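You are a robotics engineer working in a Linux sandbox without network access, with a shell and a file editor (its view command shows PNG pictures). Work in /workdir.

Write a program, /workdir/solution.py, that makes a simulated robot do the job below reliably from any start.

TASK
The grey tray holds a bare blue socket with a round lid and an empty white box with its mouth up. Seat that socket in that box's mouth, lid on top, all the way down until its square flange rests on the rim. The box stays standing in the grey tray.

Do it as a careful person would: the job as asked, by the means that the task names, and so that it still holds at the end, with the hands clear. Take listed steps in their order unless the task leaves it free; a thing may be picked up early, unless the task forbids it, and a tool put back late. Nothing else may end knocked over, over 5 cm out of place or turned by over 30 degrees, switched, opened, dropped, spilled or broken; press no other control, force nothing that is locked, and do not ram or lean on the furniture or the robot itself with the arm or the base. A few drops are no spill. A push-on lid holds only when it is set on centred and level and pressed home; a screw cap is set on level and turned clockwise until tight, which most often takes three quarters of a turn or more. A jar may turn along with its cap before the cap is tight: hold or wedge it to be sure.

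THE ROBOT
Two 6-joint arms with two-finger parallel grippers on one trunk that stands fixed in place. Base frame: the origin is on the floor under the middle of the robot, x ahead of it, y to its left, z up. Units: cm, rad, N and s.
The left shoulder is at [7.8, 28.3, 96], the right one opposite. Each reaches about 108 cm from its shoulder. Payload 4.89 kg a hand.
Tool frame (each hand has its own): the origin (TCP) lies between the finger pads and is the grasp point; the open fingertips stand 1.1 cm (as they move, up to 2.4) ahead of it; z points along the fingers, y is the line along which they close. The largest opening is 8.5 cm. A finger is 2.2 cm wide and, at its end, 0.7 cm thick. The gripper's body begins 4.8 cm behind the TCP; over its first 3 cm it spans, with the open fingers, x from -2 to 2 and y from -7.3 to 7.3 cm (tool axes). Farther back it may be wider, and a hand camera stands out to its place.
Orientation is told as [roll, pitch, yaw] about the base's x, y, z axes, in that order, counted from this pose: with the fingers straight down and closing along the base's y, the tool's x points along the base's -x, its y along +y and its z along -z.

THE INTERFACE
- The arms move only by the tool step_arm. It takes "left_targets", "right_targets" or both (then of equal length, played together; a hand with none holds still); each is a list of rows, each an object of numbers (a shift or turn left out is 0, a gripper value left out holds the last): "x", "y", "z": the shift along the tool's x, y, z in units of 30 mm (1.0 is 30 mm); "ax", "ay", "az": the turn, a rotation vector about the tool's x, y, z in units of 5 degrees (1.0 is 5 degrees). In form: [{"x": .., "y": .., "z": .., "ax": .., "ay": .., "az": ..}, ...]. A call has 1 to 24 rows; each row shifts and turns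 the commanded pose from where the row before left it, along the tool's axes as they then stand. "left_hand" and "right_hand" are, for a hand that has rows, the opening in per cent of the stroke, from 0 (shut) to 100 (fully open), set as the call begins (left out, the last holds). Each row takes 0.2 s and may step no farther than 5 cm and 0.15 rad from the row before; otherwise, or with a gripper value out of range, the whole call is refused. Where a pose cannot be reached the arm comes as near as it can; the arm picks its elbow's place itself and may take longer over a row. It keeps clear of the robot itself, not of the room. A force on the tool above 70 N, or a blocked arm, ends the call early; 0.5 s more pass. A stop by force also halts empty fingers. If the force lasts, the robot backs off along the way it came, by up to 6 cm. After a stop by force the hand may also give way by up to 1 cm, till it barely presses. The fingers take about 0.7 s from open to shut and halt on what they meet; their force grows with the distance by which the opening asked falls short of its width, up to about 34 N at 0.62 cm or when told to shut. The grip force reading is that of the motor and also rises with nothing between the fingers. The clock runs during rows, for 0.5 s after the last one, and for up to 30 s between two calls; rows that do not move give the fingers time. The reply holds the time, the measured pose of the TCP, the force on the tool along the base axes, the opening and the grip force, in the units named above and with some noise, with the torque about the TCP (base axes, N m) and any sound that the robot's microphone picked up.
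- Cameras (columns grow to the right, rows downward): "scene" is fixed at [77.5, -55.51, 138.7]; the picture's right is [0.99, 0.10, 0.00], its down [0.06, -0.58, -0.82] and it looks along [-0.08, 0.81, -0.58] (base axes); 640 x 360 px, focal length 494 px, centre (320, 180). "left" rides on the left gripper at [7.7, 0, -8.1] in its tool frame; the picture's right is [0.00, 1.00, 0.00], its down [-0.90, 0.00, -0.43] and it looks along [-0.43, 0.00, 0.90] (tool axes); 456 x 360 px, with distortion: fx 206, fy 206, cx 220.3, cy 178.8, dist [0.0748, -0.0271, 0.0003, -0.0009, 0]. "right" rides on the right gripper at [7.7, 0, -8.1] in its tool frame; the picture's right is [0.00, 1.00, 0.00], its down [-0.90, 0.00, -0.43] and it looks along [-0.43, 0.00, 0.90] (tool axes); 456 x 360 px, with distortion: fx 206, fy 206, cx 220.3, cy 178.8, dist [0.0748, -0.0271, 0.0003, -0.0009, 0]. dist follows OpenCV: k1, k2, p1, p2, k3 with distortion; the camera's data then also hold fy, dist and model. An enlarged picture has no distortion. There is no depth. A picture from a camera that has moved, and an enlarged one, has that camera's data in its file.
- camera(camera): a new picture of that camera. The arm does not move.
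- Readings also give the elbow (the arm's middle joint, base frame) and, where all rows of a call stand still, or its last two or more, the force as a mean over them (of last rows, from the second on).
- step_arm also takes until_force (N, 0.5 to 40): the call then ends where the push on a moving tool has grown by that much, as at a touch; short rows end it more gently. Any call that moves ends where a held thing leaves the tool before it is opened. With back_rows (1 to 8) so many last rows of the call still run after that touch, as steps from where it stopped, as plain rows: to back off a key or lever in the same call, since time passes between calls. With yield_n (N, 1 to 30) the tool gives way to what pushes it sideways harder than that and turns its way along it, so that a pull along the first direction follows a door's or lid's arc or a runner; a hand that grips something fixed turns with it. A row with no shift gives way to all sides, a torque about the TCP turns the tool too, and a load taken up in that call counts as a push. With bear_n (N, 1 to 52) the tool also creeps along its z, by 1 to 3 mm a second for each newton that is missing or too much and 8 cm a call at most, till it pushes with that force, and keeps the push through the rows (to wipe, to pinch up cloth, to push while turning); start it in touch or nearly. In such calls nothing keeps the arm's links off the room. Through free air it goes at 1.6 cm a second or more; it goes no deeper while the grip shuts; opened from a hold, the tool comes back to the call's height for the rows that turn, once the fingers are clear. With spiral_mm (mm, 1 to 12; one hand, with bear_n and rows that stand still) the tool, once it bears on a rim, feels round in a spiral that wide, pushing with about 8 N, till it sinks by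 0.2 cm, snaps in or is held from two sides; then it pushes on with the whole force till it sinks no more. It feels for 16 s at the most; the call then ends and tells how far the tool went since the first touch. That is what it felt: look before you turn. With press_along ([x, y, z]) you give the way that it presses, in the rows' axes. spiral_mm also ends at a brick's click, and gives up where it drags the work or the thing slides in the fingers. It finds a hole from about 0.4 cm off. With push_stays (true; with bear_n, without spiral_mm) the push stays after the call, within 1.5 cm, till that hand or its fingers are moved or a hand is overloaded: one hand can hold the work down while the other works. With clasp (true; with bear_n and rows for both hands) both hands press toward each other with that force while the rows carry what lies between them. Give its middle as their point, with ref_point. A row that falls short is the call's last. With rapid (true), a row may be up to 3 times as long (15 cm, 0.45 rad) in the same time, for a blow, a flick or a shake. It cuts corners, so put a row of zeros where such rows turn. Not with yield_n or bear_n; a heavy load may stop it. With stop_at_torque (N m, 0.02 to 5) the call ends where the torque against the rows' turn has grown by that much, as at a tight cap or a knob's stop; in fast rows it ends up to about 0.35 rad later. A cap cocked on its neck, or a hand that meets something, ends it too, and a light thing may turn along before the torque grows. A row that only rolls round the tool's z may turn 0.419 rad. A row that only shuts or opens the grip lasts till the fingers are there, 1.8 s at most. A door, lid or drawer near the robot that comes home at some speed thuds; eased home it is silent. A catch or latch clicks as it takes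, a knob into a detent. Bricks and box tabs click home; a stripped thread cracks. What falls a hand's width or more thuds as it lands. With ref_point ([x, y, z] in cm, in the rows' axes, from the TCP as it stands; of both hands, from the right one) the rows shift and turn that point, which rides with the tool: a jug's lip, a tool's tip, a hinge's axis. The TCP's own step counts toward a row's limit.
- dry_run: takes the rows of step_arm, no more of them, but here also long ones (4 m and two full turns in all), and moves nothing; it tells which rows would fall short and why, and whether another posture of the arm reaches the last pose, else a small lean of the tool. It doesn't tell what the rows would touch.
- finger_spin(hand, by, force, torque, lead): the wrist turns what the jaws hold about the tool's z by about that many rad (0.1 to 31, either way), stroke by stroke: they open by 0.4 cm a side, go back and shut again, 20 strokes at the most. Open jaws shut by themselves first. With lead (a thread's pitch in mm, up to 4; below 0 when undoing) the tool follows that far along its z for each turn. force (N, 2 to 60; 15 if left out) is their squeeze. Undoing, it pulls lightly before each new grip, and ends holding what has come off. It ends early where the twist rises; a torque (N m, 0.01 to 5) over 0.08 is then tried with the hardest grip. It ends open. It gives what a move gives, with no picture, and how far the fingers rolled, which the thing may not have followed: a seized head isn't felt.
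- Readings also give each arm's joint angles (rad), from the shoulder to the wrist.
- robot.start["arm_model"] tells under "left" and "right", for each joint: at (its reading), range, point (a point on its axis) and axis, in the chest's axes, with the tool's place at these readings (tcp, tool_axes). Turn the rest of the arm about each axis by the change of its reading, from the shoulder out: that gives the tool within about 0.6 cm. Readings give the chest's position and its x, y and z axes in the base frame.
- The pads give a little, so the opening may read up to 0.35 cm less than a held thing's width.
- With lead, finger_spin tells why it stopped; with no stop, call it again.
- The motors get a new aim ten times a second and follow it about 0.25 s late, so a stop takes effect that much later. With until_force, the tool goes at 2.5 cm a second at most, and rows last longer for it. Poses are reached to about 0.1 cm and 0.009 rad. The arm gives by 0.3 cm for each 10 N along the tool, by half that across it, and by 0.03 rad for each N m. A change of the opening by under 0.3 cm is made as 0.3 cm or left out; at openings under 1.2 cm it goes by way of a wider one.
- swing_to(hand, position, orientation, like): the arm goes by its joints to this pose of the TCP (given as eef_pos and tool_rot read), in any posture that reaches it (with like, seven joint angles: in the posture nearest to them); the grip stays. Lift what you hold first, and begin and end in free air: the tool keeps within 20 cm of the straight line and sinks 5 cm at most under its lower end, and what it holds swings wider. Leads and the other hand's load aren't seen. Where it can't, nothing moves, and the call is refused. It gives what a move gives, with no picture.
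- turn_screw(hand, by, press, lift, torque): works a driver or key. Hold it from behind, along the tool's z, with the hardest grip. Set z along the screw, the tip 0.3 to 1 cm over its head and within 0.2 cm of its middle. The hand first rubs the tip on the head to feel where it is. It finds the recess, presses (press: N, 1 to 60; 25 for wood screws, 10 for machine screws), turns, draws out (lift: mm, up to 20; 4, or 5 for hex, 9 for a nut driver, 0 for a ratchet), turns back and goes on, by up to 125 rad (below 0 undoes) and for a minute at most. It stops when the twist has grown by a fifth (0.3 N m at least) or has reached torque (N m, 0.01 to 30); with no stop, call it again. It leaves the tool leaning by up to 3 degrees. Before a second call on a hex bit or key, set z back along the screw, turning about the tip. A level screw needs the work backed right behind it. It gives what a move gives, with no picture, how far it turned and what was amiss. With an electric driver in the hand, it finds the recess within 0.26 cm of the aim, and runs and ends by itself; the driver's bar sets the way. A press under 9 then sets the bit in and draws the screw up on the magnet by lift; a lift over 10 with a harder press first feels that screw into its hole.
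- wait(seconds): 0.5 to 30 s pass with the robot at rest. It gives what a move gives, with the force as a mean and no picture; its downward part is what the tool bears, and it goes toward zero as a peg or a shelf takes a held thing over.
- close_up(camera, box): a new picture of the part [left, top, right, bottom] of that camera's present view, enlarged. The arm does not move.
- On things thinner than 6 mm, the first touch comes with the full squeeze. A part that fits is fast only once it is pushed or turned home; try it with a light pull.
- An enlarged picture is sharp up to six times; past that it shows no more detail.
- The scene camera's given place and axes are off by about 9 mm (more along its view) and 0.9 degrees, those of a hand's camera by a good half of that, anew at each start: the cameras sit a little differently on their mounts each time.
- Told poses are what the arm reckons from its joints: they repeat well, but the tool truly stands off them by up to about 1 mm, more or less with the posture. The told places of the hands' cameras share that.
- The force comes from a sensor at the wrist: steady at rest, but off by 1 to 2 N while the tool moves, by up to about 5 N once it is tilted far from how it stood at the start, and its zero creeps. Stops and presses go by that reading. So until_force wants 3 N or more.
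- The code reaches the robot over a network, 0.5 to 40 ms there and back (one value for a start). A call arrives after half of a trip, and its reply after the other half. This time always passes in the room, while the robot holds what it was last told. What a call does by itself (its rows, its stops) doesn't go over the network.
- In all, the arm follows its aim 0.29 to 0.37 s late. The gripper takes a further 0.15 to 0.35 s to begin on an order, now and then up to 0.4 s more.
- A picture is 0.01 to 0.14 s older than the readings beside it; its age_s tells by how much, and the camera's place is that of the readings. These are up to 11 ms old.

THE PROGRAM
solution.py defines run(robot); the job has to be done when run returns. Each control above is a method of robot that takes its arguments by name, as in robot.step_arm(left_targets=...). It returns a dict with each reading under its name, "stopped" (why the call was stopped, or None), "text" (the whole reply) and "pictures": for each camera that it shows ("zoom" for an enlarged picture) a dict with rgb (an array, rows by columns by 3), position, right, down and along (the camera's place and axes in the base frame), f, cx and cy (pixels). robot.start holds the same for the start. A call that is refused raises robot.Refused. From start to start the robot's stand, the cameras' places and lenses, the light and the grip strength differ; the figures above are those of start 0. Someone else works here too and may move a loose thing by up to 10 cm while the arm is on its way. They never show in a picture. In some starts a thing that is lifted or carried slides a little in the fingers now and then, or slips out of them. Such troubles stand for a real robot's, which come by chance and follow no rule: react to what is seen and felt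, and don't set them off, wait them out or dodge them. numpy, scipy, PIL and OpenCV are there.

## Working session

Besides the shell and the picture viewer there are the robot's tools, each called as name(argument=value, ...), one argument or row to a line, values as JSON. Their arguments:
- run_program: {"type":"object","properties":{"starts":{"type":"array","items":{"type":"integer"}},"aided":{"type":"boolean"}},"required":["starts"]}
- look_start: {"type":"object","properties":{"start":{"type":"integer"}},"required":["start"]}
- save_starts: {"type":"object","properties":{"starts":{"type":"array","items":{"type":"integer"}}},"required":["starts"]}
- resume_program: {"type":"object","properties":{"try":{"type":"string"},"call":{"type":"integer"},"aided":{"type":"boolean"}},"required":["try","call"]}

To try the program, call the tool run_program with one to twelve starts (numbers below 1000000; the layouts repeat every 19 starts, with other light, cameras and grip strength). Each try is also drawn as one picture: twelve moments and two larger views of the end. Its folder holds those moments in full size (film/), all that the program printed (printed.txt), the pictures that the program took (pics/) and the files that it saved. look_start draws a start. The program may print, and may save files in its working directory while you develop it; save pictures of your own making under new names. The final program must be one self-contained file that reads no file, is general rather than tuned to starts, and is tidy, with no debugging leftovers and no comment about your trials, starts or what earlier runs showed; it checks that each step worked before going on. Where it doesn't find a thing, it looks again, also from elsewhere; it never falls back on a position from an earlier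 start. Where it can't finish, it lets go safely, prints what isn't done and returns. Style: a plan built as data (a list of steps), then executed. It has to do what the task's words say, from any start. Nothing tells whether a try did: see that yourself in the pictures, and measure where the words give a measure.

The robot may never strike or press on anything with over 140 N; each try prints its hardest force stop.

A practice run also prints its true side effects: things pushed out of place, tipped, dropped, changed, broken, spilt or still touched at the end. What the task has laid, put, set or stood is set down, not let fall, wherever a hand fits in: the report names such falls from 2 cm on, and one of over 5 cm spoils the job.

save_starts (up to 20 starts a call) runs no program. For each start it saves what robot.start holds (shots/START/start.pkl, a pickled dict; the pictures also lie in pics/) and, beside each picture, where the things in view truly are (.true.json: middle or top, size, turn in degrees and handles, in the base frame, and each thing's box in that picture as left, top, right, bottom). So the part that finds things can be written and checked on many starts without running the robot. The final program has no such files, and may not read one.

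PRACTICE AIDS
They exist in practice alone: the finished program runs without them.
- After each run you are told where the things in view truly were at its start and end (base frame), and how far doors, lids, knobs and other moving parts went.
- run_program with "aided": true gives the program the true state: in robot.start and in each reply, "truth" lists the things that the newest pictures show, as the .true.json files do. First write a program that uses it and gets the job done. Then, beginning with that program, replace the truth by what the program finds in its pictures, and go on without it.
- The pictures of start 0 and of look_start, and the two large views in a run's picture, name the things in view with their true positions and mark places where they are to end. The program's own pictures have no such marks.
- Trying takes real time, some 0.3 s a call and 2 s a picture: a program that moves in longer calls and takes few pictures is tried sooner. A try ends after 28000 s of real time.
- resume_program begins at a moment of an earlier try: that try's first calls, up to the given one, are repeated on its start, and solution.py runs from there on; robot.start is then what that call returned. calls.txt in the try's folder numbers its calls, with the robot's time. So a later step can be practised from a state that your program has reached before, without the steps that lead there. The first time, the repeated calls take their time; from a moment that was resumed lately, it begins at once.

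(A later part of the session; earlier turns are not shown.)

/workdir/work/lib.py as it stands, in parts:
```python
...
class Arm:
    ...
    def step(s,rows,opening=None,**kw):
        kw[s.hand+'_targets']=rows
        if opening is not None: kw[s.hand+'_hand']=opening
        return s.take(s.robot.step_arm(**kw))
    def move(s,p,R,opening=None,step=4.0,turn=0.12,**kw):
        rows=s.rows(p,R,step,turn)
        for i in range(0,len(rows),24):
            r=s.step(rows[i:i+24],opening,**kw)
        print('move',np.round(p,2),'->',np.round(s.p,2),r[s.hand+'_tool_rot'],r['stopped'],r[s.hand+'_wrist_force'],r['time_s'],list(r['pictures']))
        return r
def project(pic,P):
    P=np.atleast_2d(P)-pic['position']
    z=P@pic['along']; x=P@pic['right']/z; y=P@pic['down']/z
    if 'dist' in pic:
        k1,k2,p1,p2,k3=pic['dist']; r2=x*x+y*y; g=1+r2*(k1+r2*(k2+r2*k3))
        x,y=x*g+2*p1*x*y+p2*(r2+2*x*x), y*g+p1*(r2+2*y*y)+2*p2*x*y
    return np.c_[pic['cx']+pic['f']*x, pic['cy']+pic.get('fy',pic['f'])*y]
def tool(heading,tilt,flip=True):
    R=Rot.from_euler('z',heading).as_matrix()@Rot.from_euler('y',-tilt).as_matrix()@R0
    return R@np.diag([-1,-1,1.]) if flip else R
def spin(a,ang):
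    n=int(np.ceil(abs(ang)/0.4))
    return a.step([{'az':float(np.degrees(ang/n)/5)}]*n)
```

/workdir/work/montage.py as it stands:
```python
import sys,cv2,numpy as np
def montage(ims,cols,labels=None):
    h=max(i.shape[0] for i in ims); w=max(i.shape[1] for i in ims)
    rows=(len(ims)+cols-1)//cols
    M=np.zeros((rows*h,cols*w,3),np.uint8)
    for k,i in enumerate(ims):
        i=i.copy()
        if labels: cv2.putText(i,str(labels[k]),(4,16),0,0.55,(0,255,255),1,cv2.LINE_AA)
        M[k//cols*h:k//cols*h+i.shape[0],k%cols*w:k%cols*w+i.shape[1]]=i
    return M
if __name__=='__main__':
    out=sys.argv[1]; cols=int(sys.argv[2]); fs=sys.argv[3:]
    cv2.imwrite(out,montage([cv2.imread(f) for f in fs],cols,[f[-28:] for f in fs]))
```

```bash
cd /workdir; for d in runs/006_start*; do echo $d; grep '^#' $d/trace.txt | sed 's/[][(),]//g; s/  */ /g' | cut -c3- | grep -v "^hover\|^side"; done
```

```text
runs/006_start15
pre t 6.2 S 98.1 -6.6 80.1 -90.0 0 78.3 82.0 lid -0.0 97.9 -6.6 81.8 0.0 1.0 0.0
held 0 t 13.2 S 96.1 -5.7 84.9 -89.0 0 83.1 86.8 lid -0.0 95.9 -5.7 86.6 -0.01 1.0 0.0
pre t 17.9 S 96.0 -5.6 80.1 -89.0 0 78.3 82.0 lid -0.0 95.8 -5.6 81.8 -0.01 1.0 0.0
held 8 t 25.1 S 96.1 -5.5 84.9 -90.0 7 82.7 87.1 lid -0.0 96.1 -5.6 86.6 0.01 1.0 0.02
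pre t 29.6 S 89.4 -5.8 80.4 -38.0 175 78.3 82.5 lid -0.0 89.5 -5.5 78.7 -0.78 0.62 0.05
runs/006_start16
pre t 6.1 S 98.1 -6.6 80.1 -90.0 0 78.3 82.0 lid -0.0 97.9 -6.6 81.8 0.0 1.0 0.0
held 0 t 13.2 S 96.1 -5.7 84.8 -90.0 0 82.9 86.7 lid -0.0 95.9 -5.7 86.5 0.0 1.0 0.0
pre t 17.6 S 95.6 -5.6 80.1 -89.0 0 78.3 82.0 lid -0.0 95.4 -5.6 81.8 -0.02 1.0 0.0
held 8 t 24.1 S 96.2 -5.6 84.9 -90.0 5 82.8 87.0 lid -0.0 95.9 -5.4 86.6 0.0 1.0 -0.09
pre t 28.7 S 93.1 -9.7 80.4 -90.0 68 77.4 83.4 lid -0.0 92.9 -11.2 81.0 0.0 0.37 0.93
runs/006_start17
pre t 6.1 S 98.1 -6.6 80.1 -90.0 0 78.3 82.0 lid -0.0 97.9 -6.6 81.8 0.0 1.0 0.0
pre t 8.9 S 95.4 -1.0 80.1 -84.0 0 78.3 82.0 lid -0.0 95.2 -1.0 81.8 -0.1 0.99 0.0
held 0 t 16.1 S 96.2 -5.6 84.9 -89.0 0 83.1 86.8 lid -0.0 96.0 -5.6 86.6 -0.02 1.0 0.0
pre t 20.7 S 96.1 -5.7 80.1 -89.0 0 78.3 82.0 lid -0.0 95.9 -5.7 81.8 -0.03 1.0 0.0
held 8 t 28.3 S 96.0 -5.6 84.7 -90.0 6 82.5 86.9 lid -0.0 95.9 -5.7 86.4 0.0 1.0 0.06
pre t 32.7 S 89.6 -4.2 80.5 -103.0 68 77.4 83.6 lid -0.0 88.0 -3.9 80.9 0.22 0.97 0.0
runs/006_start18
pre t 5.9 S 98.1 -6.6 80.1 -90.0 0 78.3 82.0 lid -0.0 97.9 -6.6 81.8 0.0 1.0 0.0
held 0 t 12.4 S 96.1 -5.8 84.9 -91.0 1 83.0 86.8 lid -0.0 95.9 -5.8 86.6 0.01 1.0 0.0
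pre t 16.9 S 95.5 -17.8 80.0 -36.0 180 78.2 81.9 lid -0.0 95.6 -17.6 78.3 -0.81 0.59 0.0
runs/006_start19
pre t 5.8 S 93.1 -1.6 80.1 -90.0 0 78.3 82.0 lid -0.0 92.9 -1.6 81.8 0.0 1.0 0.0
held 0 t 12.8 S 91.1 -0.6 84.8 -90.0 0 83.0 86.7 lid -0.0 90.9 -0.6 86.5 0.0 1.0 0.0
pre t 17.7 S 91.3 -0.6 80.1 -90.0 0 78.3 82.0 lid -0.0 91.1 -0.6 81.8 -0.01 1.0 0.0
held 8 t 24.7 S 91.0 -0.6 84.9 -85.0 4 82.8 86.9 lid -0.0 90.8 -0.8 86.6 -0.09 0.99 0.08
pre t 29.9 S 90.9 -0.6 80.1 -83.0 0 78.3 82.0 lid -0.0 90.7 -0.6 81.8 -0.12 0.99 0.0
held 15 t 37.2 S 91.0 -0.7 84.9 -89.0 13 82.3 87.4 lid -0.0 90.5 -0.5 86.5 -0.02 0.99 -0.11
pre t 42.0 S 95.2 -5.5 80.1 -82.0 0 78.3 82.0 lid -0.0 95.0 -5.5 81.8 -0.15 0.99 0.0
held 22 t 49.7 S 91.0 -0.6 84.8 -88.0 18 82.0 87.7 lid -0.0 91.3 -0.9 86.5 -0.04 0.98 0.18
pre t 54.7 S 84.7 -1.4 80.5 -90.0 68 77.4 83.6 lid -0.0 83.1 -1.4 80.9 0.01 1.0 0.0
runs/006_start20
pre t 6.0 S 98.1 -11.6 80.1 -90.0 0 78.3 82.0 lid -0.0 97.9 -11.6 81.8 0.0 1.0 0.0
held 0 t 12.7 S 94.8 -6.8 80.4 -114.0 66 77.3 83.4 lid -0.0 95.2 -5.3 81.0 0.16 0.37 -0.91
pre t 17.4 S 94.8 -6.8 80.4 -114.0 66 77.3 83.4 lid -0.0 95.2 -5.3 81.0 0.16 0.37 -0.91
```

```bash
cd /workdir; cat > work/calib.py <<'E'
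import builtins
LOG=open('trace.txt','w')
def print(*a): builtins.print(*a,file=LOG,flush=True)
def run(robot):
    D=np.radians
    a=Arm(robot,'right'); b=Arm(robot,'left'); log=[]
    def shot(arm,tag,P=None,half=3.8,box=None):
        r=robot.camera(camera=arm.hand); pic=r['pictures'][arm.hand]
        if P is not None:
            c=project(pic,P)[0]; d=(P-pic['position'])@pic['along']; h=pic['f']*half/d
            box=[int(max(0,c[0]-h*1.25)),int(max(0,c[1]-h)),int(min(456,c[0]+h*1.25)),int(min(360,c[1]+h))]
        z=robot.close_up(camera=arm.hand,box=box)['pictures']['zoom']
        log.append(dict(tag=tag,hand=arm.hand,wide=pic,zoom=z,read={k:v for k,v in arm.r.items() if k not in('pictures','text','truth')},truth=r.get('truth')))
    T={t['name']:t for t in robot.start['truth'][::-1]}
    B=np.array(T['socket box mouth']['top'])+[0,0,2.4]
    if robot.start['left_eef_pos'][0]==63.23:
        Rl=tool(D(-90),D(64.5),False)
        b.move([60,22,108],Rl)
        a.move([60,-15,100],tool(0,0,False))
        shot(b,'side',np.array([60,-15,108.]),14)
        a.step([{}],opening=64); shot(b,'side',np.array([60,-15,102.]),6)
        a.move([60,-15,100],tool(D(90),0,False))
        shot(b,'front',np.array([60,-15,108.]),14)
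        shot(b,'front',np.array([60,-15,102.]),6)
        a.step([{}],opening=100); shot(b,'front',np.array([60,-15,102.]),6)
        shot(b,'arm',np.array([55,-15,118.]),25)
        b.move([55,30,108],tool(0,0,False))
    a.move([68,-12,100],tool(0,D(30),False))
    spin(a,-2.6)
    a.move([80,-25,92],tool(0,D(40)))
    shot(a,'fingers',box=[60,130,396,360]); shot(a,'fingersL',box=[60,200,180,320]); shot(a,'fingersR',box=[265,200,385,320])
    a.step([{}],opening=64); shot(a,'fingers',box=[60,130,396,360]); a.step([{}],opening=100)
    for off,hd,t in (([-8,0,6],0,48),([-6,-5,6],0,48),([-6,3,5],-15,48),([-12,2,7],-25,45),([-13,0,7],0,30),([-14,-2,8],5,25),([-6,-2,7],5,60),([-9,-4,9],0,68),([-12,-3,6],-40,50)):
        a.move(B+off,tool(D(hd),D(t))); a.step([{}]); shot(a,'box',B)
    pickle.dump(log,open('log.pkl','wb'))
    a.move(a.p+[-5,0,8],a.R); a.move([55,-20,100],tool(0,D(0)));robot.camera(camera='right')
E
cat work/lib.py work/calib.py > solution.py
```

```text
(no output)
```

run_program(
  starts=[0,1,3,4,6,9,17,20],
  aided=true,
)

```text
start 0: the program ran to its end; ended at 55 s after 70 calls; force stops 0; side effects: none; picture: runs/007_start0/film.png
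truly, at the start (base frame, cm): lidded socket middle [93.1, -1.6, 80.1], turned -90.0 degrees; socket box mouth top [93.0, 10.4, 80.1], turned -90.0 degrees
truly, at the end (base frame, cm): lidded socket middle [93.1, -1.6, 80.1], turned -90.0 degrees; socket box mouth top [93.0, 10.4, 80.1], turned -90.0 degrees; screw middle [85.3, 0.1, 78.5], turned 88.0 degrees
truly, parts that move: socket lid turns from 0 (shut) to 115 (open) degrees: -0 at the start, -0 to -0 on the way, -0 at the end; socket lid turns from 0 (shut) to 115 (open) degrees: -0 at the start, -0 to -0 on the way, -0 at the end; socket lid turns from 0 (shut) to 115 (open) degrees: -0 at the start, -0 to -0 on the way, -0 at the end; parts scale tare button slides from 0 (shut) to 2 (open) mm: -0 at the start, -0 to -0 on the way, -0 at the end; gasket carton front flap turns from -90 (shut) to 8 (open) degrees: 8 at the start, 8 to 8 on the way, 8 at the end; gasket carton right flap turns from -90 (shut) to 0 (open) degrees: 0 at the start, 0 to 0 on the way, 0 at the end; gasket carton left flap turns from -90 (shut) to 0 (open) degrees: -15 at the start, -15 to -15 on the way, -15 at the end; socket lid turns from 0 (shut) to 115 (open) degrees: -0 at the start, -0 to -0 on the way, -0 at the end

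start 1: the program ran to its end; ended at 35 s after 52 calls; force stops 0; side effects: none; picture: runs/007_start1/film.png
truly, at the start (base frame, cm): lidded socket middle [98.1, -11.6, 80.1], turned -90.0 degrees; socket box mouth top [98.0, 0.4, 80.1], turned -90.0 degrees; socket lid middle [97.9, -11.6, 81.8], turned to -0.0 degrees (shut 0.0, open 115.0)
truly, at the end (base frame, cm): lidded socket middle [98.1, -11.6, 80.1], turned -90.0 degrees; socket box mouth top [98.0, 0.4, 80.1], turned -90.0 degrees
truly, parts that move: socket lid turns from 0 (shut) to 115 (open) degrees: -0 at the start, -0 to -0 on the way, -0 at the end; parts scale tare button slides from 0 (shut) to 2 (open) mm: -0 at the start, -0 to -0 on the way, -0 at the end; socket lid turns from 0 (shut) to 115 (open) degrees: -0 at the start, -0 to -0 on the way, -0 at the end; socket lid turns from 0 (shut) to 115 (open) degrees: -0 at the start, -0 to -0 on the way, -0 at the end; gasket carton front flap turns from -90 (shut) to 8 (open) degrees: 8 at the start, 8 to 8 on the way, 8 at the end; gasket carton right flap turns from -90 (shut) to 0 (open) degrees: 0 at the start, 0 to 0 on the way, 0 at the end; gland carton right flap turns from -90 (shut) to 0 (open) degrees: -3 at the start, -3 to -3 on the way, -3 at the end; gland carton front flap turns from -90 (shut) to 11 (open) degrees: 11 at the start, 11 to 11 on the way, 11 at the end

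start 3: the program ran to its end; ended at 35 s after 52 calls; force stops 0; side effects: none; picture: runs/007_start3/film.png
truly, at the start (base frame, cm): lidded socket middle [93.1, -1.6, 80.1], turned -90.0 degrees; socket box mouth top [93.0, 10.4, 80.1], turned -90.0 degrees; cable gland middle [86.1, 12.2, 79.2], turned 125.0 degrees
truly, at the end (base frame, cm): lidded socket middle [93.1, -1.6, 80.1], turned -90.0 degrees; socket box mouth top [93.0, 10.4, 80.1], turned -90.0 degrees; cable gland middle [86.1, 12.2, 79.2], turned 125.0 degrees
truly, parts that move: socket lid turns from 0 (shut) to 115 (open) degrees: -0 at the start, -0 to -0 on the way, -0 at the end; socket lid turns from 0 (shut) to 115 (open) degrees: -0 at the start, -0 to -0 on the way, -0 at the end; parts scale tare button slides from 0 (shut) to 2 (open) mm: -0 at the start, -0 to -0 on the way, -0 at the end; socket lid turns from 0 (shut) to 115 (open) degrees: -0 at the start, -0 to -0 on the way, -0 at the end; socket lid turns from 0 (shut) to 115 (open) degrees: -0 at the start, -0 to -0 on the way, -0 at the end; socket lid turns from 0 (shut) to 115 (open) degrees: -0 at the start, -0 to -0 on the way, -0 at the end; socket lid turns from 0 (shut) to 115 (open) degrees: -0 at the start, -0 to -0 on the way, -0 at the end; gasket carton front flap turns from -90 (shut) to 8 (open) degrees: 8 at the start, 8 to 8 on the way, 8 at the end

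start 4: the program ran to its end; ended at 34 s after 52 calls; force stops 0; side effects: none; picture: runs/007_start4/film.png
truly, at the start (base frame, cm): lidded socket middle [98.1, -11.6, 80.1], turned -90.0 degrees; socket box mouth top [98.0, 0.4, 80.1], turned -90.0 degrees
truly, at the end (base frame, cm): lidded socket middle [98.1, -11.6, 80.1], turned -90.0 degrees; socket box mouth top [98.0, 0.4, 80.1], turned -90.0 degrees
truly, parts that move: socket lid turns from 0 (shut) to 115 (open) degrees: -0 at the start, -0 to -0 on the way, -0 at the end; parts scale tare button slides from 0 (shut) to 2 (open) mm: -0 at the start, -0 to -0 on the way, -0 at the end; socket lid turns from 0 (shut) to 115 (open) degrees: -0 at the start, -0 to -0 on the way, -0 at the end; gasket carton front flap turns from -90 (shut) to 8 (open) degrees: 8 at the start, 8 to 8 on the way, 8 at the end; gasket carton right flap turns from -90 (shut) to 0 (open) degrees: 0 at the start, 0 to 0 on the way, 0 at the end; socket lid turns from 0 (shut) to 115 (open) degrees: -0 at the start, -0 to -0 on the way, -0 at the end; gland carton right flap turns from -90 (shut) to 0 (open) degrees: -3 at the start, -3 to -3 on the way, -3 at the end; gland carton front flap turns from -90 (shut) to 11 (open) degrees: 11 at the start, 11 to 11 on the way, 11 at the end

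start 6: the program ran to its end; ended at 36 s after 52 calls; force stops 0; side effects: none; picture: runs/007_start6/film.png
truly, at the start (base frame, cm): lidded socket middle [98.1, -11.6, 80.1], turned -90.0 degrees; socket box mouth top [98.0, 0.4, 80.1], turned -90.0 degrees
truly, at the end (base frame, cm): lidded socket middle [98.1, -11.6, 80.1], turned -90.0 degrees; socket box mouth top [98.0, 0.4, 80.1], turned -90.0 degrees
truly, parts that move: socket lid turns from 0 (shut) to 115 (open) degrees: -0 at the start, -0 to -0 on the way, -0 at the end; parts scale tare button slides from 0 (shut) to 2 (open) mm: -0 at the start, -0 to -0 on the way, -0 at the end; socket lid turns from 0 (shut) to 115 (open) degrees: -0 at the start, -0 to -0 on the way, -0 at the end; socket lid turns from 0 (shut) to 115 (open) degrees: -0 at the start, -0 to -0 on the way, -0 at the end; gasket carton front flap turns from -90 (shut) to 8 (open) degrees: 8 at the start, 8 to 8 on the way, 8 at the end; gasket carton right flap turns from -90 (shut) to 0 (open) degrees: 0 at the start, 0 to 0 on the way, 0 at the end; gland carton right flap turns from -90 (shut) to 0 (open) degrees: -3 at the start, -3 to -3 on the way, -3 at the end; socket lid turns from 0 (shut) to 115 (open) degrees: -0 at the start, -0 to -0 on the way, -0 at the end

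start 9: the program ran to its end; ended at 36 s after 52 calls; force stops 0; side effects: none; picture: runs/007_start9/film.png
truly, at the start (base frame, cm): lidded socket middle [98.1, -6.6, 80.1], turned -90.0 degrees; socket box mouth top [98.0, 5.4, 80.1], turned -90.0 degrees; socket lid middle [97.9, -6.6, 81.8], turned to -0.0 degrees (shut 0.0, open 115.0); grey parts tray middle [95.0, -0.6, 78.7], turned -90.0 degrees
truly, at the end (base frame, cm): lidded socket middle [98.1, -6.6, 80.1], turned -90.0 degrees; socket box mouth top [98.0, 5.4, 80.1], turned -90.0 degrees
truly, parts that move: socket lid turns from 0 (shut) to 115 (open) degrees: -0 at the start, -0 to -0 on the way, -0 at the end; parts scale tare button slides from 0 (shut) to 2 (open) mm: -0 at the start, -0 to -0 on the way, -0 at the end; socket lid turns from 0 (shut) to 115 (open) degrees: -0 at the start, -0 to -0 on the way, -0 at the end; socket lid turns from 0 (shut) to 115 (open) degrees: -0 at the start, -0 to -0 on the way, -0 at the end; gasket carton front flap turns from -90 (shut) to 8 (open) degrees: 8 at the start, 8 to 8 on the way, 8 at the end; gasket carton right flap turns from -90 (shut) to 0 (open) degrees: 0 at the start, 0 to 0 on the way, 0 at the end; gland carton right flap turns from -90 (shut) to 0 (open) degrees: -3 at the start, -3 to -3 on the way, -3 at the end; socket lid turns from 0 (shut) to 115 (open) degrees: -0 at the start, -0 to -0 on the way, -0 at the end

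start 17: the program ran to its end; ended at 34 s after 52 calls; force stops 0; side effects: none; picture: runs/007_start17/film.png
truly, at the start (base frame, cm): lidded socket middle [98.1, -6.6, 80.1], turned -90.0 degrees; socket box mouth top [98.0, 5.4, 80.1], turned -90.0 degrees
truly, at the end (base frame, cm): lidded socket middle [98.1, -6.6, 80.1], turned -90.0 degrees; socket box mouth top [98.0, 5.4, 80.1], turned -90.0 degrees
truly, parts that move: socket lid turns from 0 (shut) to 115 (open) degrees: -0 at the start, -0 to -0 on the way, -0 at the end; parts scale tare button slides from 0 (shut) to 2 (open) mm: -0 at the start, -0 to -0 on the way, -0 at the end; socket lid turns from 0 (shut) to 115 (open) degrees: -0 at the start, -0 to -0 on the way, -0 at the end; gasket carton front flap turns from -90 (shut) to 8 (open) degrees: 8 at the start, 8 to 8 on the way, 8 at the end; gasket carton right flap turns from -90 (shut) to 0 (open) degrees: 0 at the start, 0 to 0 on the way, 0 at the end; socket lid turns from 0 (shut) to 115 (open) degrees: -0 at the start, -0 to -0 on the way, -0 at the end; gasket carton left flap turns from -90 (shut) to 0 (open) degrees: -15 at the start, -15 to -15 on the way, -15 at the end; socket lid turns from 0 (shut) to 115 (open) degrees: -0 at the start, -0 to -0 on the way, -0 at the end

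start 20: the program ran to its end; ended at 32 s after 52 calls; force stops 0; side effects: none; picture: runs/007_start20/film.png
truly, at the start (base frame, cm): lidded socket middle [98.1, -11.6, 80.1], turned -90.0 degrees; socket box mouth top [98.0, 0.4, 80.1], turned -90.0 degrees; cable gland middle [91.1, 2.2, 79.2], turned 125.0 degrees
truly, at the end (base frame, cm): lidded socket middle [98.1, -11.6, 80.1], turned -90.0 degrees; socket box mouth top [98.0, 0.4, 80.1], turned -90.0 degrees; screw middle [90.5, -5.6, 78.5], turned -87.0 degrees; cable gland middle [91.1, 2.2, 79.2], turned 125.0 degrees; screw middle [91.5, -4.4, 78.5], turned 158.0 degrees; screw middle [92.5, -6.6, 78.5], turned -2.0 degrees; screw middle [90.3, -9.9, 78.5], turned 88.0 degrees; grey parts tray middle [95.0, -5.6, 78.7], turned -90.0 degrees; socket box middle [98.0, 0.4, 80.4], turned -90.0 degrees; socket lid middle [97.9, -11.6, 81.8], turned to -0.0 degrees (shut 0.0, open 115.0); cross-head screwdriver middle [107.0, 18.4, 79.2], turned -96.0 degrees; gasket carton right flap middle [121.5, 5.1, 85.5], turned to 0.0 degrees (shut -90.0, open 0.0); gasket carton middle [122.5, 11.6, 80.7], turned -98.0 degrees; socket lid middle [110.1, 31.2, 80.5], turned to -0.0 degrees (shut 0.0, open 115.0); lidded socket middle [109.9, 32.9, 80.5], turned -105.0 degrees
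truly, parts that move: socket lid turns from 0 (shut) to 115 (open) degrees: -0 at the start, -0 to -0 on the way, -0 at the end; parts scale tare button slides from 0 (shut) to 2 (open) mm: -0 at the start, -0 to -0 on the way, -0 at the end; socket lid turns from 0 (shut) to 115 (open) degrees: -0 at the start, -0 to -0 on the way, -0 at the end; socket lid turns from 0 (shut) to 115 (open) degrees: -0 at the start, -0 to -0 on the way, -0 at the end; gasket carton front flap turns from -90 (shut) to 8 (open) degrees: 8 at the start, 8 to 8 on the way, 8 at the end; gasket carton right flap turns from -90 (shut) to 0 (open) degrees: 0 at the start, 0 to 0 on the way, 0 at the end; gland carton right flap turns from -90 (shut) to 0 (open) degrees: -3 at the start, -3 to -3 on the way, -3 at the end; gasket carton left flap turns from -90 (shut) to 0 (open) degrees: -15 at the start, -15 to -15 on the way, -15 at the end
```

```bash
cd /workdir; python3 - <<'E'
import pickle,cv2,sys,numpy as np
sys.path.insert(0,'work')
from montage import montage
L=pickle.load(open('runs/007_start0/log.pkl','rb'))
ims=[cv2.resize((255*(l['zoom']['rgb'][:,:,::-1]/255.)**0.6).astype(np.uint8),None,fx=1.4,fy=1.4) for l in L[:9]]
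cv2.imwrite('work/m1.png',montage(ims,3,[l['tag'] for l in L]))
E
```

```text
(no output)
```

View /workdir/work/m1.png

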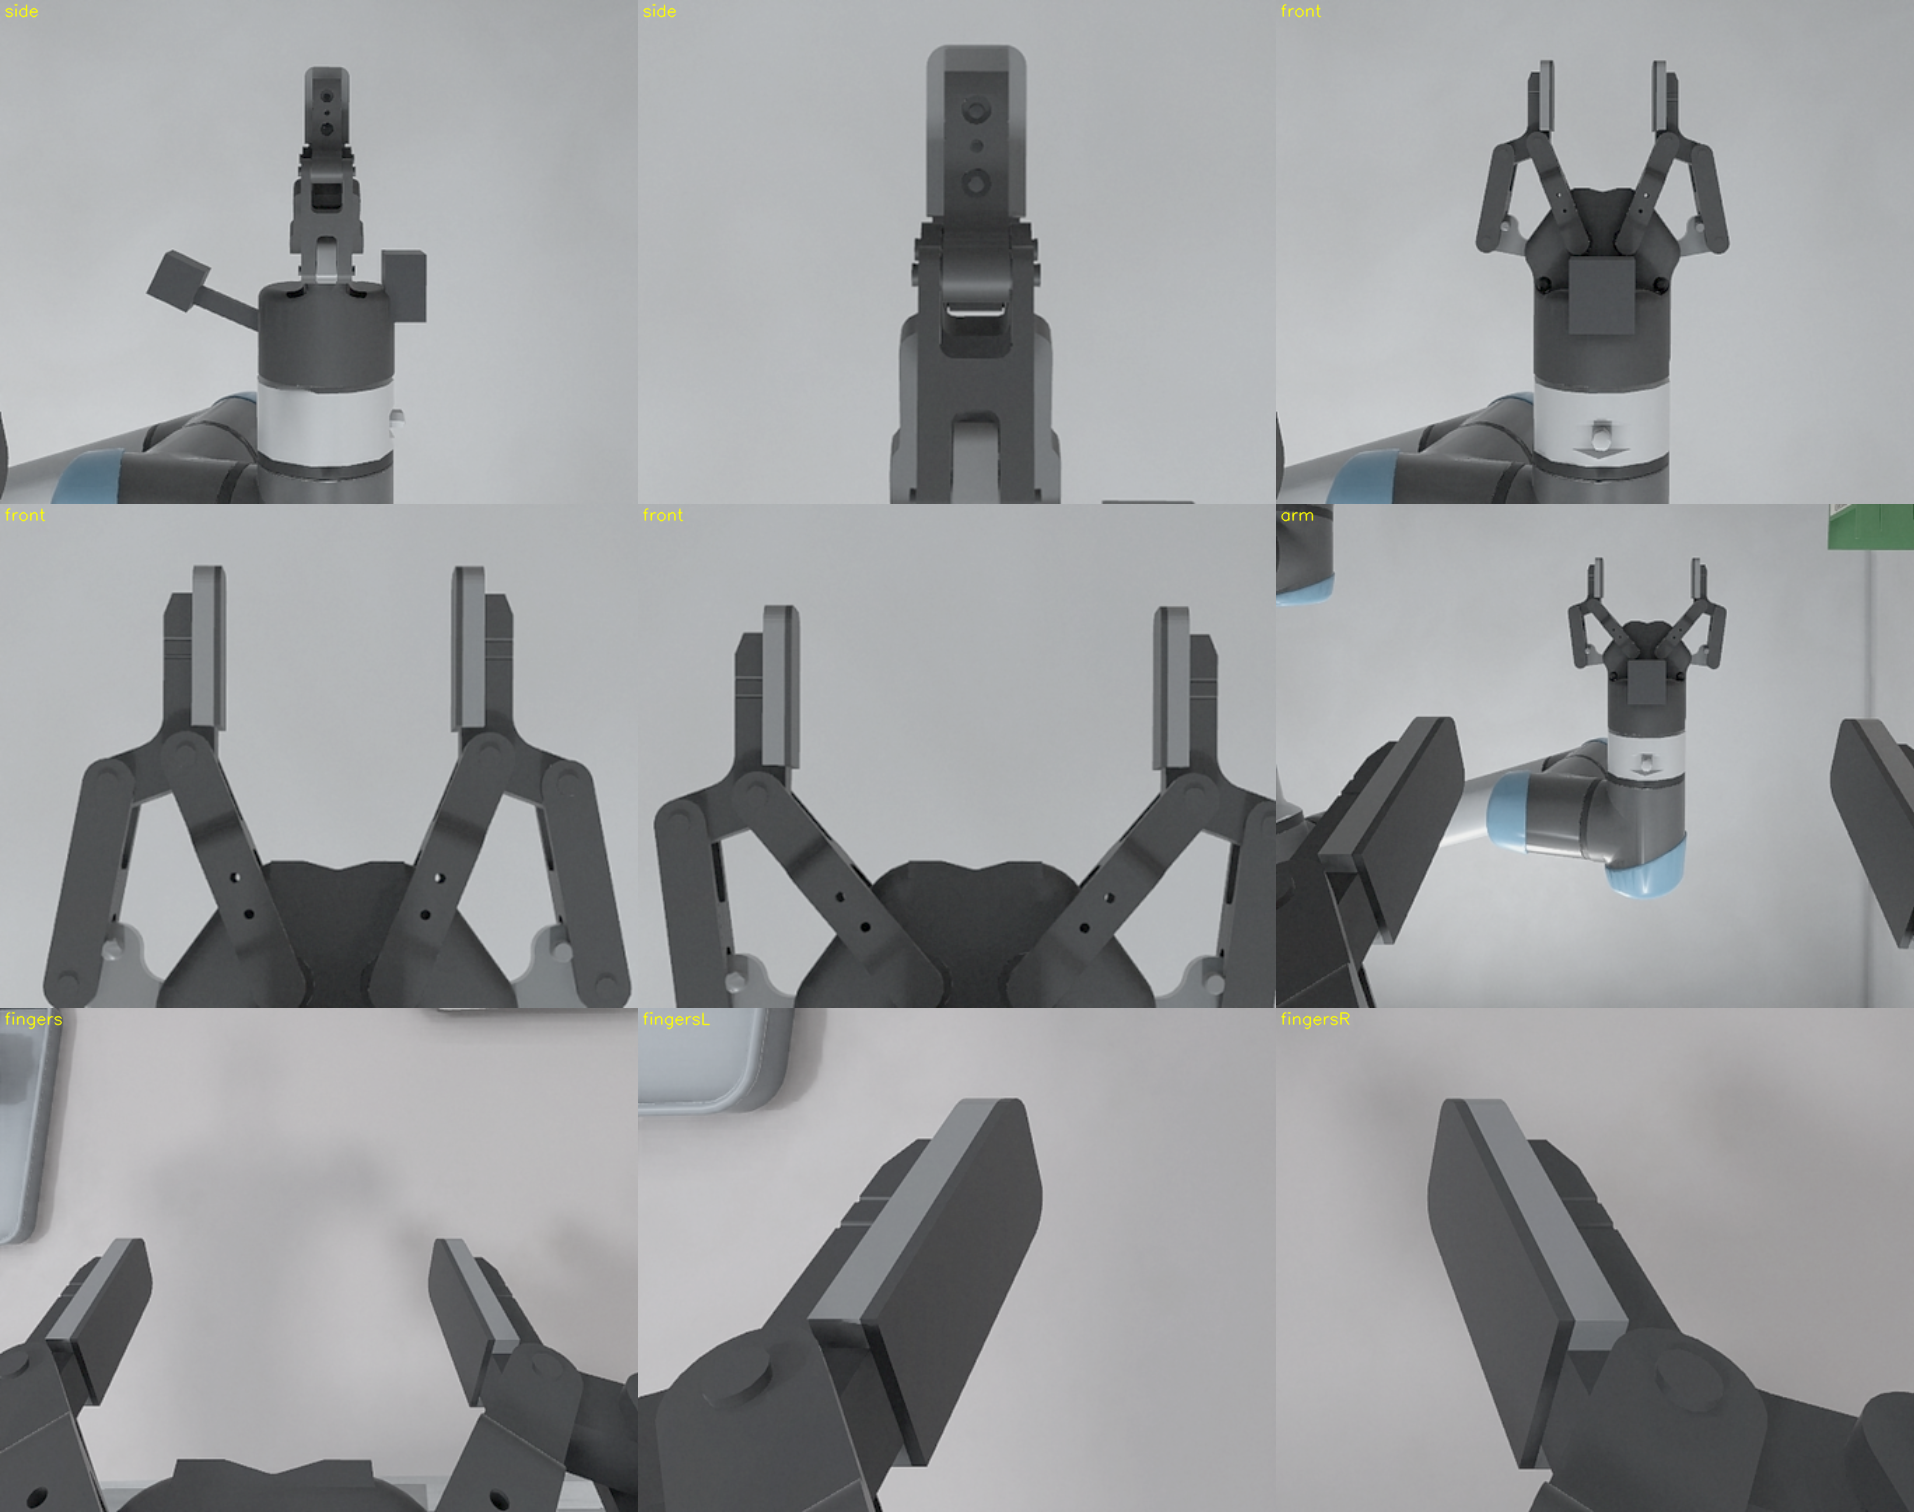

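```bash
cd /workdir; cat > work/eng.py <<'E'
import numpy as np, cv2
from scipy.spatial.transform import Rotation as Rot
from scipy.ndimage import map_coordinates
R0=np.diag([-1.,1.,-1.])
def frame(R=np.eye(3),p=(0,0,0)):
    T=np.eye(4); T[:3,:3]=R; T[:3,3]=p; return T
def apply(T,P): return np.asarray(P)@T[:3,:3].T+T[:3,3]
def nudge(T,d): return frame(Rot.from_rotvec(d[3:]).as_matrix()@T[:3,:3],T[:3,3]+d[:3])
def toolT(read,hand): return frame(Rot.from_euler('xyz',read[hand+'_tool_rot']).as_matrix()@R0,read[hand+'_eef_pos'])
class View:
    def __init__(s,pic,T=None):
        A=np.array([pic['right'],pic['down'],pic['along']]).T
        s.T=frame(Rot.from_matrix(A).as_matrix(),pic['position']) if T is None else T
        s.f=pic['f']; s.c=np.array([pic['cx'],pic['cy']]); s.rgb=pic['rgb']
    def project(s,P):
        Q=(np.asarray(P)-s.T[:3,3])@s.T[:3,:3]
        return s.f*Q[...,:2]/Q[...,2:]+s.c-OFF
OFF=0.5
def match(img,uv,n,reach):
    t=np.arange(-reach-1,reach+1.01,0.5)
    tang=np.c_[-n[:,1],n[:,0]]
    prof=0
    for k in (-1,0,1):
        q=uv[:,None]+t[None,:,None]*n[:,None]+k*tang[:,None]
        prof=prof+map_coordinates(img,[q[...,1],q[...,0]],order=1,mode='nearest')/3
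    g=prof[:,:-2]-prof[:,2:]; t=t[1:-1]
    i=np.argmax(g[:,1:-1],1)+1; r=np.arange(len(uv))
    a,b,c=g[r,i-1],g[r,i],g[r,i+1]
    ok=(b>=a)&(b>=c)
    off=t[i]+0.25*(a-c)/np.minimum(a-2*b+c,-1e-9)
    h,w=img.shape; ok&=(uv[:,0]>3)&(uv[:,0]<w-4)&(uv[:,1]>3)&(uv[:,1]<h-4)
    return np.where(ok,off,0),np.where(ok,b,0)
def rim(half=2.5,r=0.5,inner=2.3,hp=1.9,hr=0.12):
    P=[];N=[]
    for y in np.linspace(-1.9,1.9,14): P.append((half,y)); N.append((1,0))
    for a in np.radians([15,30,45,60,75]): P.append((half-r+r*np.cos(a),half-r+r*np.sin(a))); N.append((np.cos(a),np.sin(a)))
    for y in np.linspace(-1.3,1.3,10): P.append((inner,y)); N.append((-1,0))
    for a in np.radians(np.arange(0,360,45)): P.append((hp+hr*np.cos(a),hp+hr*np.sin(a))); N.append((-np.cos(a),-np.sin(a)))
    P=np.array(P,float);N=np.array(N,float); Q=np.array([[0,1],[-1,0]])
    P=np.concatenate([P@np.linalg.matrix_power(Q,k) for k in range(4)]); N=np.concatenate([N@np.linalg.matrix_power(Q,k) for k in range(4)])
    return np.c_[P,0*P[:,0]],np.c_[N,0*N[:,0]]
def normals(v,T,P,N):
    uv=v.project(apply(T,P)); t=v.project(apply(T,P+0.01*np.cross([0,0,1],N)))-uv
    n=np.c_[-t[:,1],t[:,0]]; n/=np.linalg.norm(n,axis=1)[:,None]
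    s=np.sign(((v.project(apply(T,P+0.01*N))-uv)*n).sum(1))
    return uv,n*s[:,None]
def grey(rgb,s=0.8): return cv2.GaussianBlur(rgb.astype(np.float32).mean(2),(0,0),s)
E
cat > work/ba.py <<'E'
import sys,pickle; sys.path.insert(0,'work')
from eng import *
from scipy.optimize import least_squares
from montage import montage
np.set_printoptions(precision=3,suppress=True,linewidth=200)
out={}
for st in (0,1,3,4,6,9,17,20):
    L=[l for l in pickle.load(open(f'runs/007_start{st}/log.pkl','rb')) if l['tag']=='box']
    B=[t for t in L[0]['truth'] if t['name']=='socket box mouth'][0]['top']; B=np.array(B)+[0,0,2.4]
    V=[View(l['zoom']) for l in L]; T0=[v.T.copy() for v in V]; G=[grey(v.rgb) for v in V]
    M=[np.linalg.inv(toolT(l['read'],'right'))@T for l,T in zip(L,T0)]
    if st==0: print('mount',M[0], 'spread',np.std([m[:3,3] for m in M],0))
    # per-view free fit
    obs=[]
    P,N=rim()
    for v,g in zip(V,G):
        T=frame(p=B)
        best=None
        uv,n=normals(v,T,P,N); 
        gx=cv2.Sobel(grey(v.rgb,2),cv2.CV_32F,1,0); gy=cv2.Sobel(grey(v.rgb,2),cv2.CV_32F,0,1)
        for du in range(-50,51,2):
            for dv in range(-50,51,2):
                q=np.clip(np.round(uv+[du,dv]).astype(int),0,[455,359]); sc=-np.tanh((gx[q[:,1],q[:,0]]*n[:,0]+gy[q[:,1],q[:,0]]*n[:,1])/30).sum()
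                if best is None or sc>best[0]: best=(sc,du,dv)
        d=(B-v.T[:3,3])@v.T[:3,2]; T[:3,3]+=v.T[:3,:2]@np.array(best[1:])*d/v.f
        for reach in (6,4,3,2,2):
            uv,n=normals(v,T,P,N); off,s=match(g,uv,n,reach); ok=s>3; tg=uv+off[:,None]*n
            r=least_squares(lambda d:((v.project(apply(nudge(T,d),P))-tg)*n).sum(1)[ok],np.zeros(6),loss='cauchy',f_scale=reach/5)
            T=nudge(T,r.x)
        obs.append((tg,n,ok,np.median(np.abs(r.fun))))
    def res(x):
        P,N=rim(2.5,*x[10:14]); T=frame(Rot.from_euler('z',x[9]).as_matrix(),B+x[6:9]); o=[]
        for v,T1,(tg,n,ok,_) in zip(V,T0,obs):
            v.T=T1@nudge(np.eye(4),x[:6]); o.append(((v.project(apply(T,P))-tg)*n).sum(1)[ok])
        return np.concatenate(o)
    r=least_squares(res,np.r_[np.zeros(10),0.5,2.3,1.9,0.12],loss='cauchy',f_scale=0.7)
    print(st,'cam',r.x[:3],np.degrees(r.x[3:6]),'box',r.x[6:9],'%.2f'%np.degrees(r.x[9]),'dims',r.x[10:],'res %.2f'%np.median(np.abs(r.fun)),'single %.2f'%np.max([o[3] for o in obs]))
    out[st]=r.x
pickle.dump(out,open('work/ba.pkl','wb'))
E
python3 work/ba.py
```

```text
mount [[-0.002 -0.902 -0.432  7.712]
 [ 1.    -0.001 -0.001  0.027]
 [ 0.001 -0.432  0.902 -8.161]
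 [ 0.     0.     0.     1.   ]] spread [0.017 0.011 0.021]
0 cam [ 0.532 -0.238 -0.56 ] [-0.149 -0.379  0.063] box [-0.028 -0.007  0.063] -0.09 dims [0.429 2.278 1.897 0.121] res 0.28 single 0.30
1 cam [0.189 0.102 0.565] [ 0.278 -0.701  0.173] box [ 0.036 -0.11   0.001] -0.01 dims [0.401 2.283 1.903 0.12 ] res 0.33 single 0.23
3 cam [ 0.14  -0.411  0.255] [ 0.039 -0.088  0.202] box [-0.083  0.063  0.046] -0.06 dims [0.436 2.276 1.896 0.121] res 0.34 single 0.22
4 cam [-0.458  0.074  1.06 ] [ 0.356  0.172 -0.406] box [-0.041  0.072  0.04 ] -0.01 dims [0.422 2.283 1.899 0.121] res 0.30 single 0.62
6 cam [-0.342 -0.084 -0.118] [-0.579  0.268 -0.129] box [-0.037  0.053  0.028] 0.01 dims [0.413 2.278 1.899 0.117] res 0.24 single 0.25
9 cam [-0.016 -0.195 -0.506] [ 0.192 -0.564 -0.048] box [-0.031 -0.026  0.079] -0.01 dims [0.418 2.273 1.897 0.114] res 0.29 single 0.35
17 cam [-0.542 -0.012  0.348] [-0.365 -0.321  0.172] box [ 0.1   -0.026  0.075] -0.05 dims [0.408 2.279 1.9   0.118] res 0.25 single 0.31
20 cam [0.112 0.739 0.631] [-0.022 -0.192  0.267] box [-0.02  -0.071  0.102] 0.04 dims [0.411 2.284 1.901 0.123] res 0.25 single 0.27
```

```bash
cd /workdir; cat > work/fing.py <<'E'
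import sys,pickle; sys.path.insert(0,'work')
from eng import *
from scipy.optimize import least_squares
from montage import montage
np.set_printoptions(precision=3,suppress=True,linewidth=200)
ba=pickle.load(open('work/ba.pkl','rb'))
hw=4.25;tip=1.1
SEG=np.array([[(0.6,hw,tip),(-0.6,hw,tip)],[(-1.1,hw,tip-0.7),(-1.1,hw,tip-3.4)],[(0.97,hw+0.6,tip-0.13),(0.97,hw+0.25,tip-0.13)],
 [(0.7,hw+1.35,tip-3.0),(0.7,hw+1.35,tip-2.2)],[(1.5,1.45,-4.8),(1.5,0.8,-4.8)],[(1.5,0.5,-4.85),(1.5,0.12,-4.97)],[(-1.1,hw+0.08,tip-3.75),(-1.1,hw+0.3,tip-3.75)]])
NP=[8,12,5,6,8,5,3]
def pts(S):
    P=[];Tg=[];I=[]
    for k,((a,b),n) in enumerate(zip(S,NP)):
        P+=list(np.linspace(a,b,n)); Tg+=[(b-a)/np.linalg.norm(b-a)]*n; I+=[k]*n
    P=np.array(P);Tg=np.array(Tg); m=[1,-1,1]
    return np.r_[P,P*m],np.r_[Tg,-Tg*m],np.array(I+I)
def norm(v,P,Tg):
    uv=v.project(P); t=v.project(P+0.01*Tg)-uv; n=np.c_[t[:,1],-t[:,0]]; return uv,n/np.linalg.norm(n,axis=1)[:,None]
data=[];ims=[]
for st in ba:
    l=[l for l in pickle.load(open(f'runs/007_start{st}/log.pkl','rb')) if l['tag']=='fingers'][0]
    v=View(l['zoom']); M=np.linalg.inv(toolT(l['read'],'right'))@v.T; v.T=M@nudge(np.eye(4),ba[st][:6])
    g=-40*np.log(grey(v.rgb)+10); data.append((st,v,M,g))
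def shifted(x):
    S=SEG.copy(); cam=np.array([7.7,0,-8.1])
    for k in range(len(S)):
        d=S[k,1]-S[k,0]; d/=np.linalg.norm(d); ray=S[k].mean(0)-cam; n=np.cross(d,ray); n/=np.linalg.norm(n); e=np.cross(n,d)
        S[k,0]+=x[3*k]*n+x[3*k+1]*e+x[3*k+2]*n; S[k,1]+=x[3*k]*n+x[3*k+1]*e-x[3*k+2]*n
    return S
x=np.zeros(3*len(SEG)); cams=np.zeros((len(data),6))
for reach in (10,6,3,2):
    P,Tg,I=pts(shifted(x)); obs=[]
    for (st,v,M,g),c in zip(data,cams):
        v.T=M@nudge(np.eye(4),ba[st][:6]+c)
        uv,n=norm(v,P,Tg); off,s=match(g,uv,n,reach); obs.append((uv+off[:,None]*n,n,s>2))
    def res(y):
        P,_,_=pts(shifted(y[:len(x)])); o=[y[:len(x)]*np.tile([1,3,10],len(SEG))]
        for (st,v,M,g),(tg,n,ok),c in zip(data,obs,y[len(x):].reshape(-1,6)):
            v.T=M@nudge(np.eye(4),ba[st][:6]+c); o.append(((v.project(P)-tg)*n).sum(1)[ok]); o.append(c/np.r_[[0.05]*3,[0.002]*3]*0.7)
        return np.concatenate(o)
    r=least_squares(res,np.r_[x,cams.ravel()],loss='soft_l1',f_scale=max(0.7,reach/4)); x=r.x[:len(x)]; cams=r.x[len(x):].reshape(-1,6)
    print(np.median(np.abs(r.fun)))
print(x.reshape(-1,3)); print(np.round(shifted(x),3).tolist()); print(cams*[1,1,1,57,57,57])
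P,Tg,I=pts(shifted(x))
for (st,v,M,g),c in zip(data,cams):
    v.T=M@nudge(np.eye(4),ba[st][:6]+c); uv,n=norm(v,P,Tg); off,s=match(g,uv,n,3)
    print(st,[ '%.1f/%.0f'%(np.median(off[I==k]),np.median(s[I==k])) for k in range(len(SEG))])
    im=cv2.resize(v.rgb[:,:,::-1],None,fx=2,fy=2)
    for u,m in zip(uv,n): cv2.line(im,tuple(np.int32(2*u+.5)),tuple(np.int32(2*u+.5+6*m)),(0,0,255))
    ims.append(im)
cv2.imwrite('work/m1.png',montage(ims[:2],2))
E
python3 work/fing.py
```

```text
0.14783632139043057
0.1282580367344569
0.07547548371838353
0.0766884489499331
[[ 0.     0.     0.   ]
 [ 0.     0.     0.   ]
 [ 0.     0.     0.   ]
 [ 0.264 -0.342  0.   ]
 [ 0.186  0.139 -0.006]
 [ 0.094 -0.101  0.056]
 [-0.045  0.14  -0.002]]
[[[0.6, 4.25, 1.1], [-0.6, 4.25, 1.1]], [[-1.1, 4.25, 0.4], [-1.1, 4.25, -2.3]], [[0.97, 4.85, 0.97], [0.97, 4.5, 0.97]], [[0.802, 5.18, -1.9], [0.802, 5.18, -1.1]], [[1.293, 1.45, -4.893], [1.287, 0.8, -4.904]], [[1.526, 0.554, -5.02], [1.574, 0.143, -5.044]], [[-1.244, 4.33, -2.616], [-1.242, 4.55, -2.612]]]
[[-0.007 -0.014 -0.007  0.01  -0.008  0.005]
 [-0.001  0.046 -0.021 -0.024  0.002  0.004]
 [ 0.035  0.057 -0.187 -0.062  0.    -0.067]
 [-0.032 -0.068 -0.021  0.024 -0.024  0.014]
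 [-0.055  0.015 -0.047  0.023 -0.061 -0.005]
 [-0.007 -0.071  0.088 -0.06   0.074  0.325]
 [-0.001  0.105  0.058 -0.035  0.015  0.028]
 [-0.091 -0.05   0.094  0.22  -0.115 -0.057]]
0 ['-1.9/0', '-1.9/0', '1.0/0', '0.0/17', '0.6/0', '-0.0/0', '0.1/0']
1 ['-2.1/0', '-2.6/0', '-2.0/0', '-0.0/15', '-0.0/2', '-0.8/0', '0.0/0']
3 ['-0.2/0', '-2.2/0', '0.4/0', '0.0/16', '0.1/0', '-0.1/0', '0.3/1']
4 ['2.1/0', '-1.5/0', '1.2/1', '0.0/17', '0.0/0', '0.0/0', '0.7/1']
6 ['-1.1/0', '-1.7/0', '0.0/0', '0.0/14', '1.2/0', '-0.0/2', '-0.4/2']
9 ['0.0/0', '-2.9/0', '0.7/0', '0.0/12', '0.0/0', '0.0/1', '0.7/2']
17 ['0.0/0', '-1.8/0', '0.0/0', '-0.0/13', '-0.3/0', '0.1/5', '-0.2/0']
20 ['1.9/1', '3.0/1', '0.7/1', '-0.0/18', '2.8/1', '0.1/7', '-0.3/3']
```

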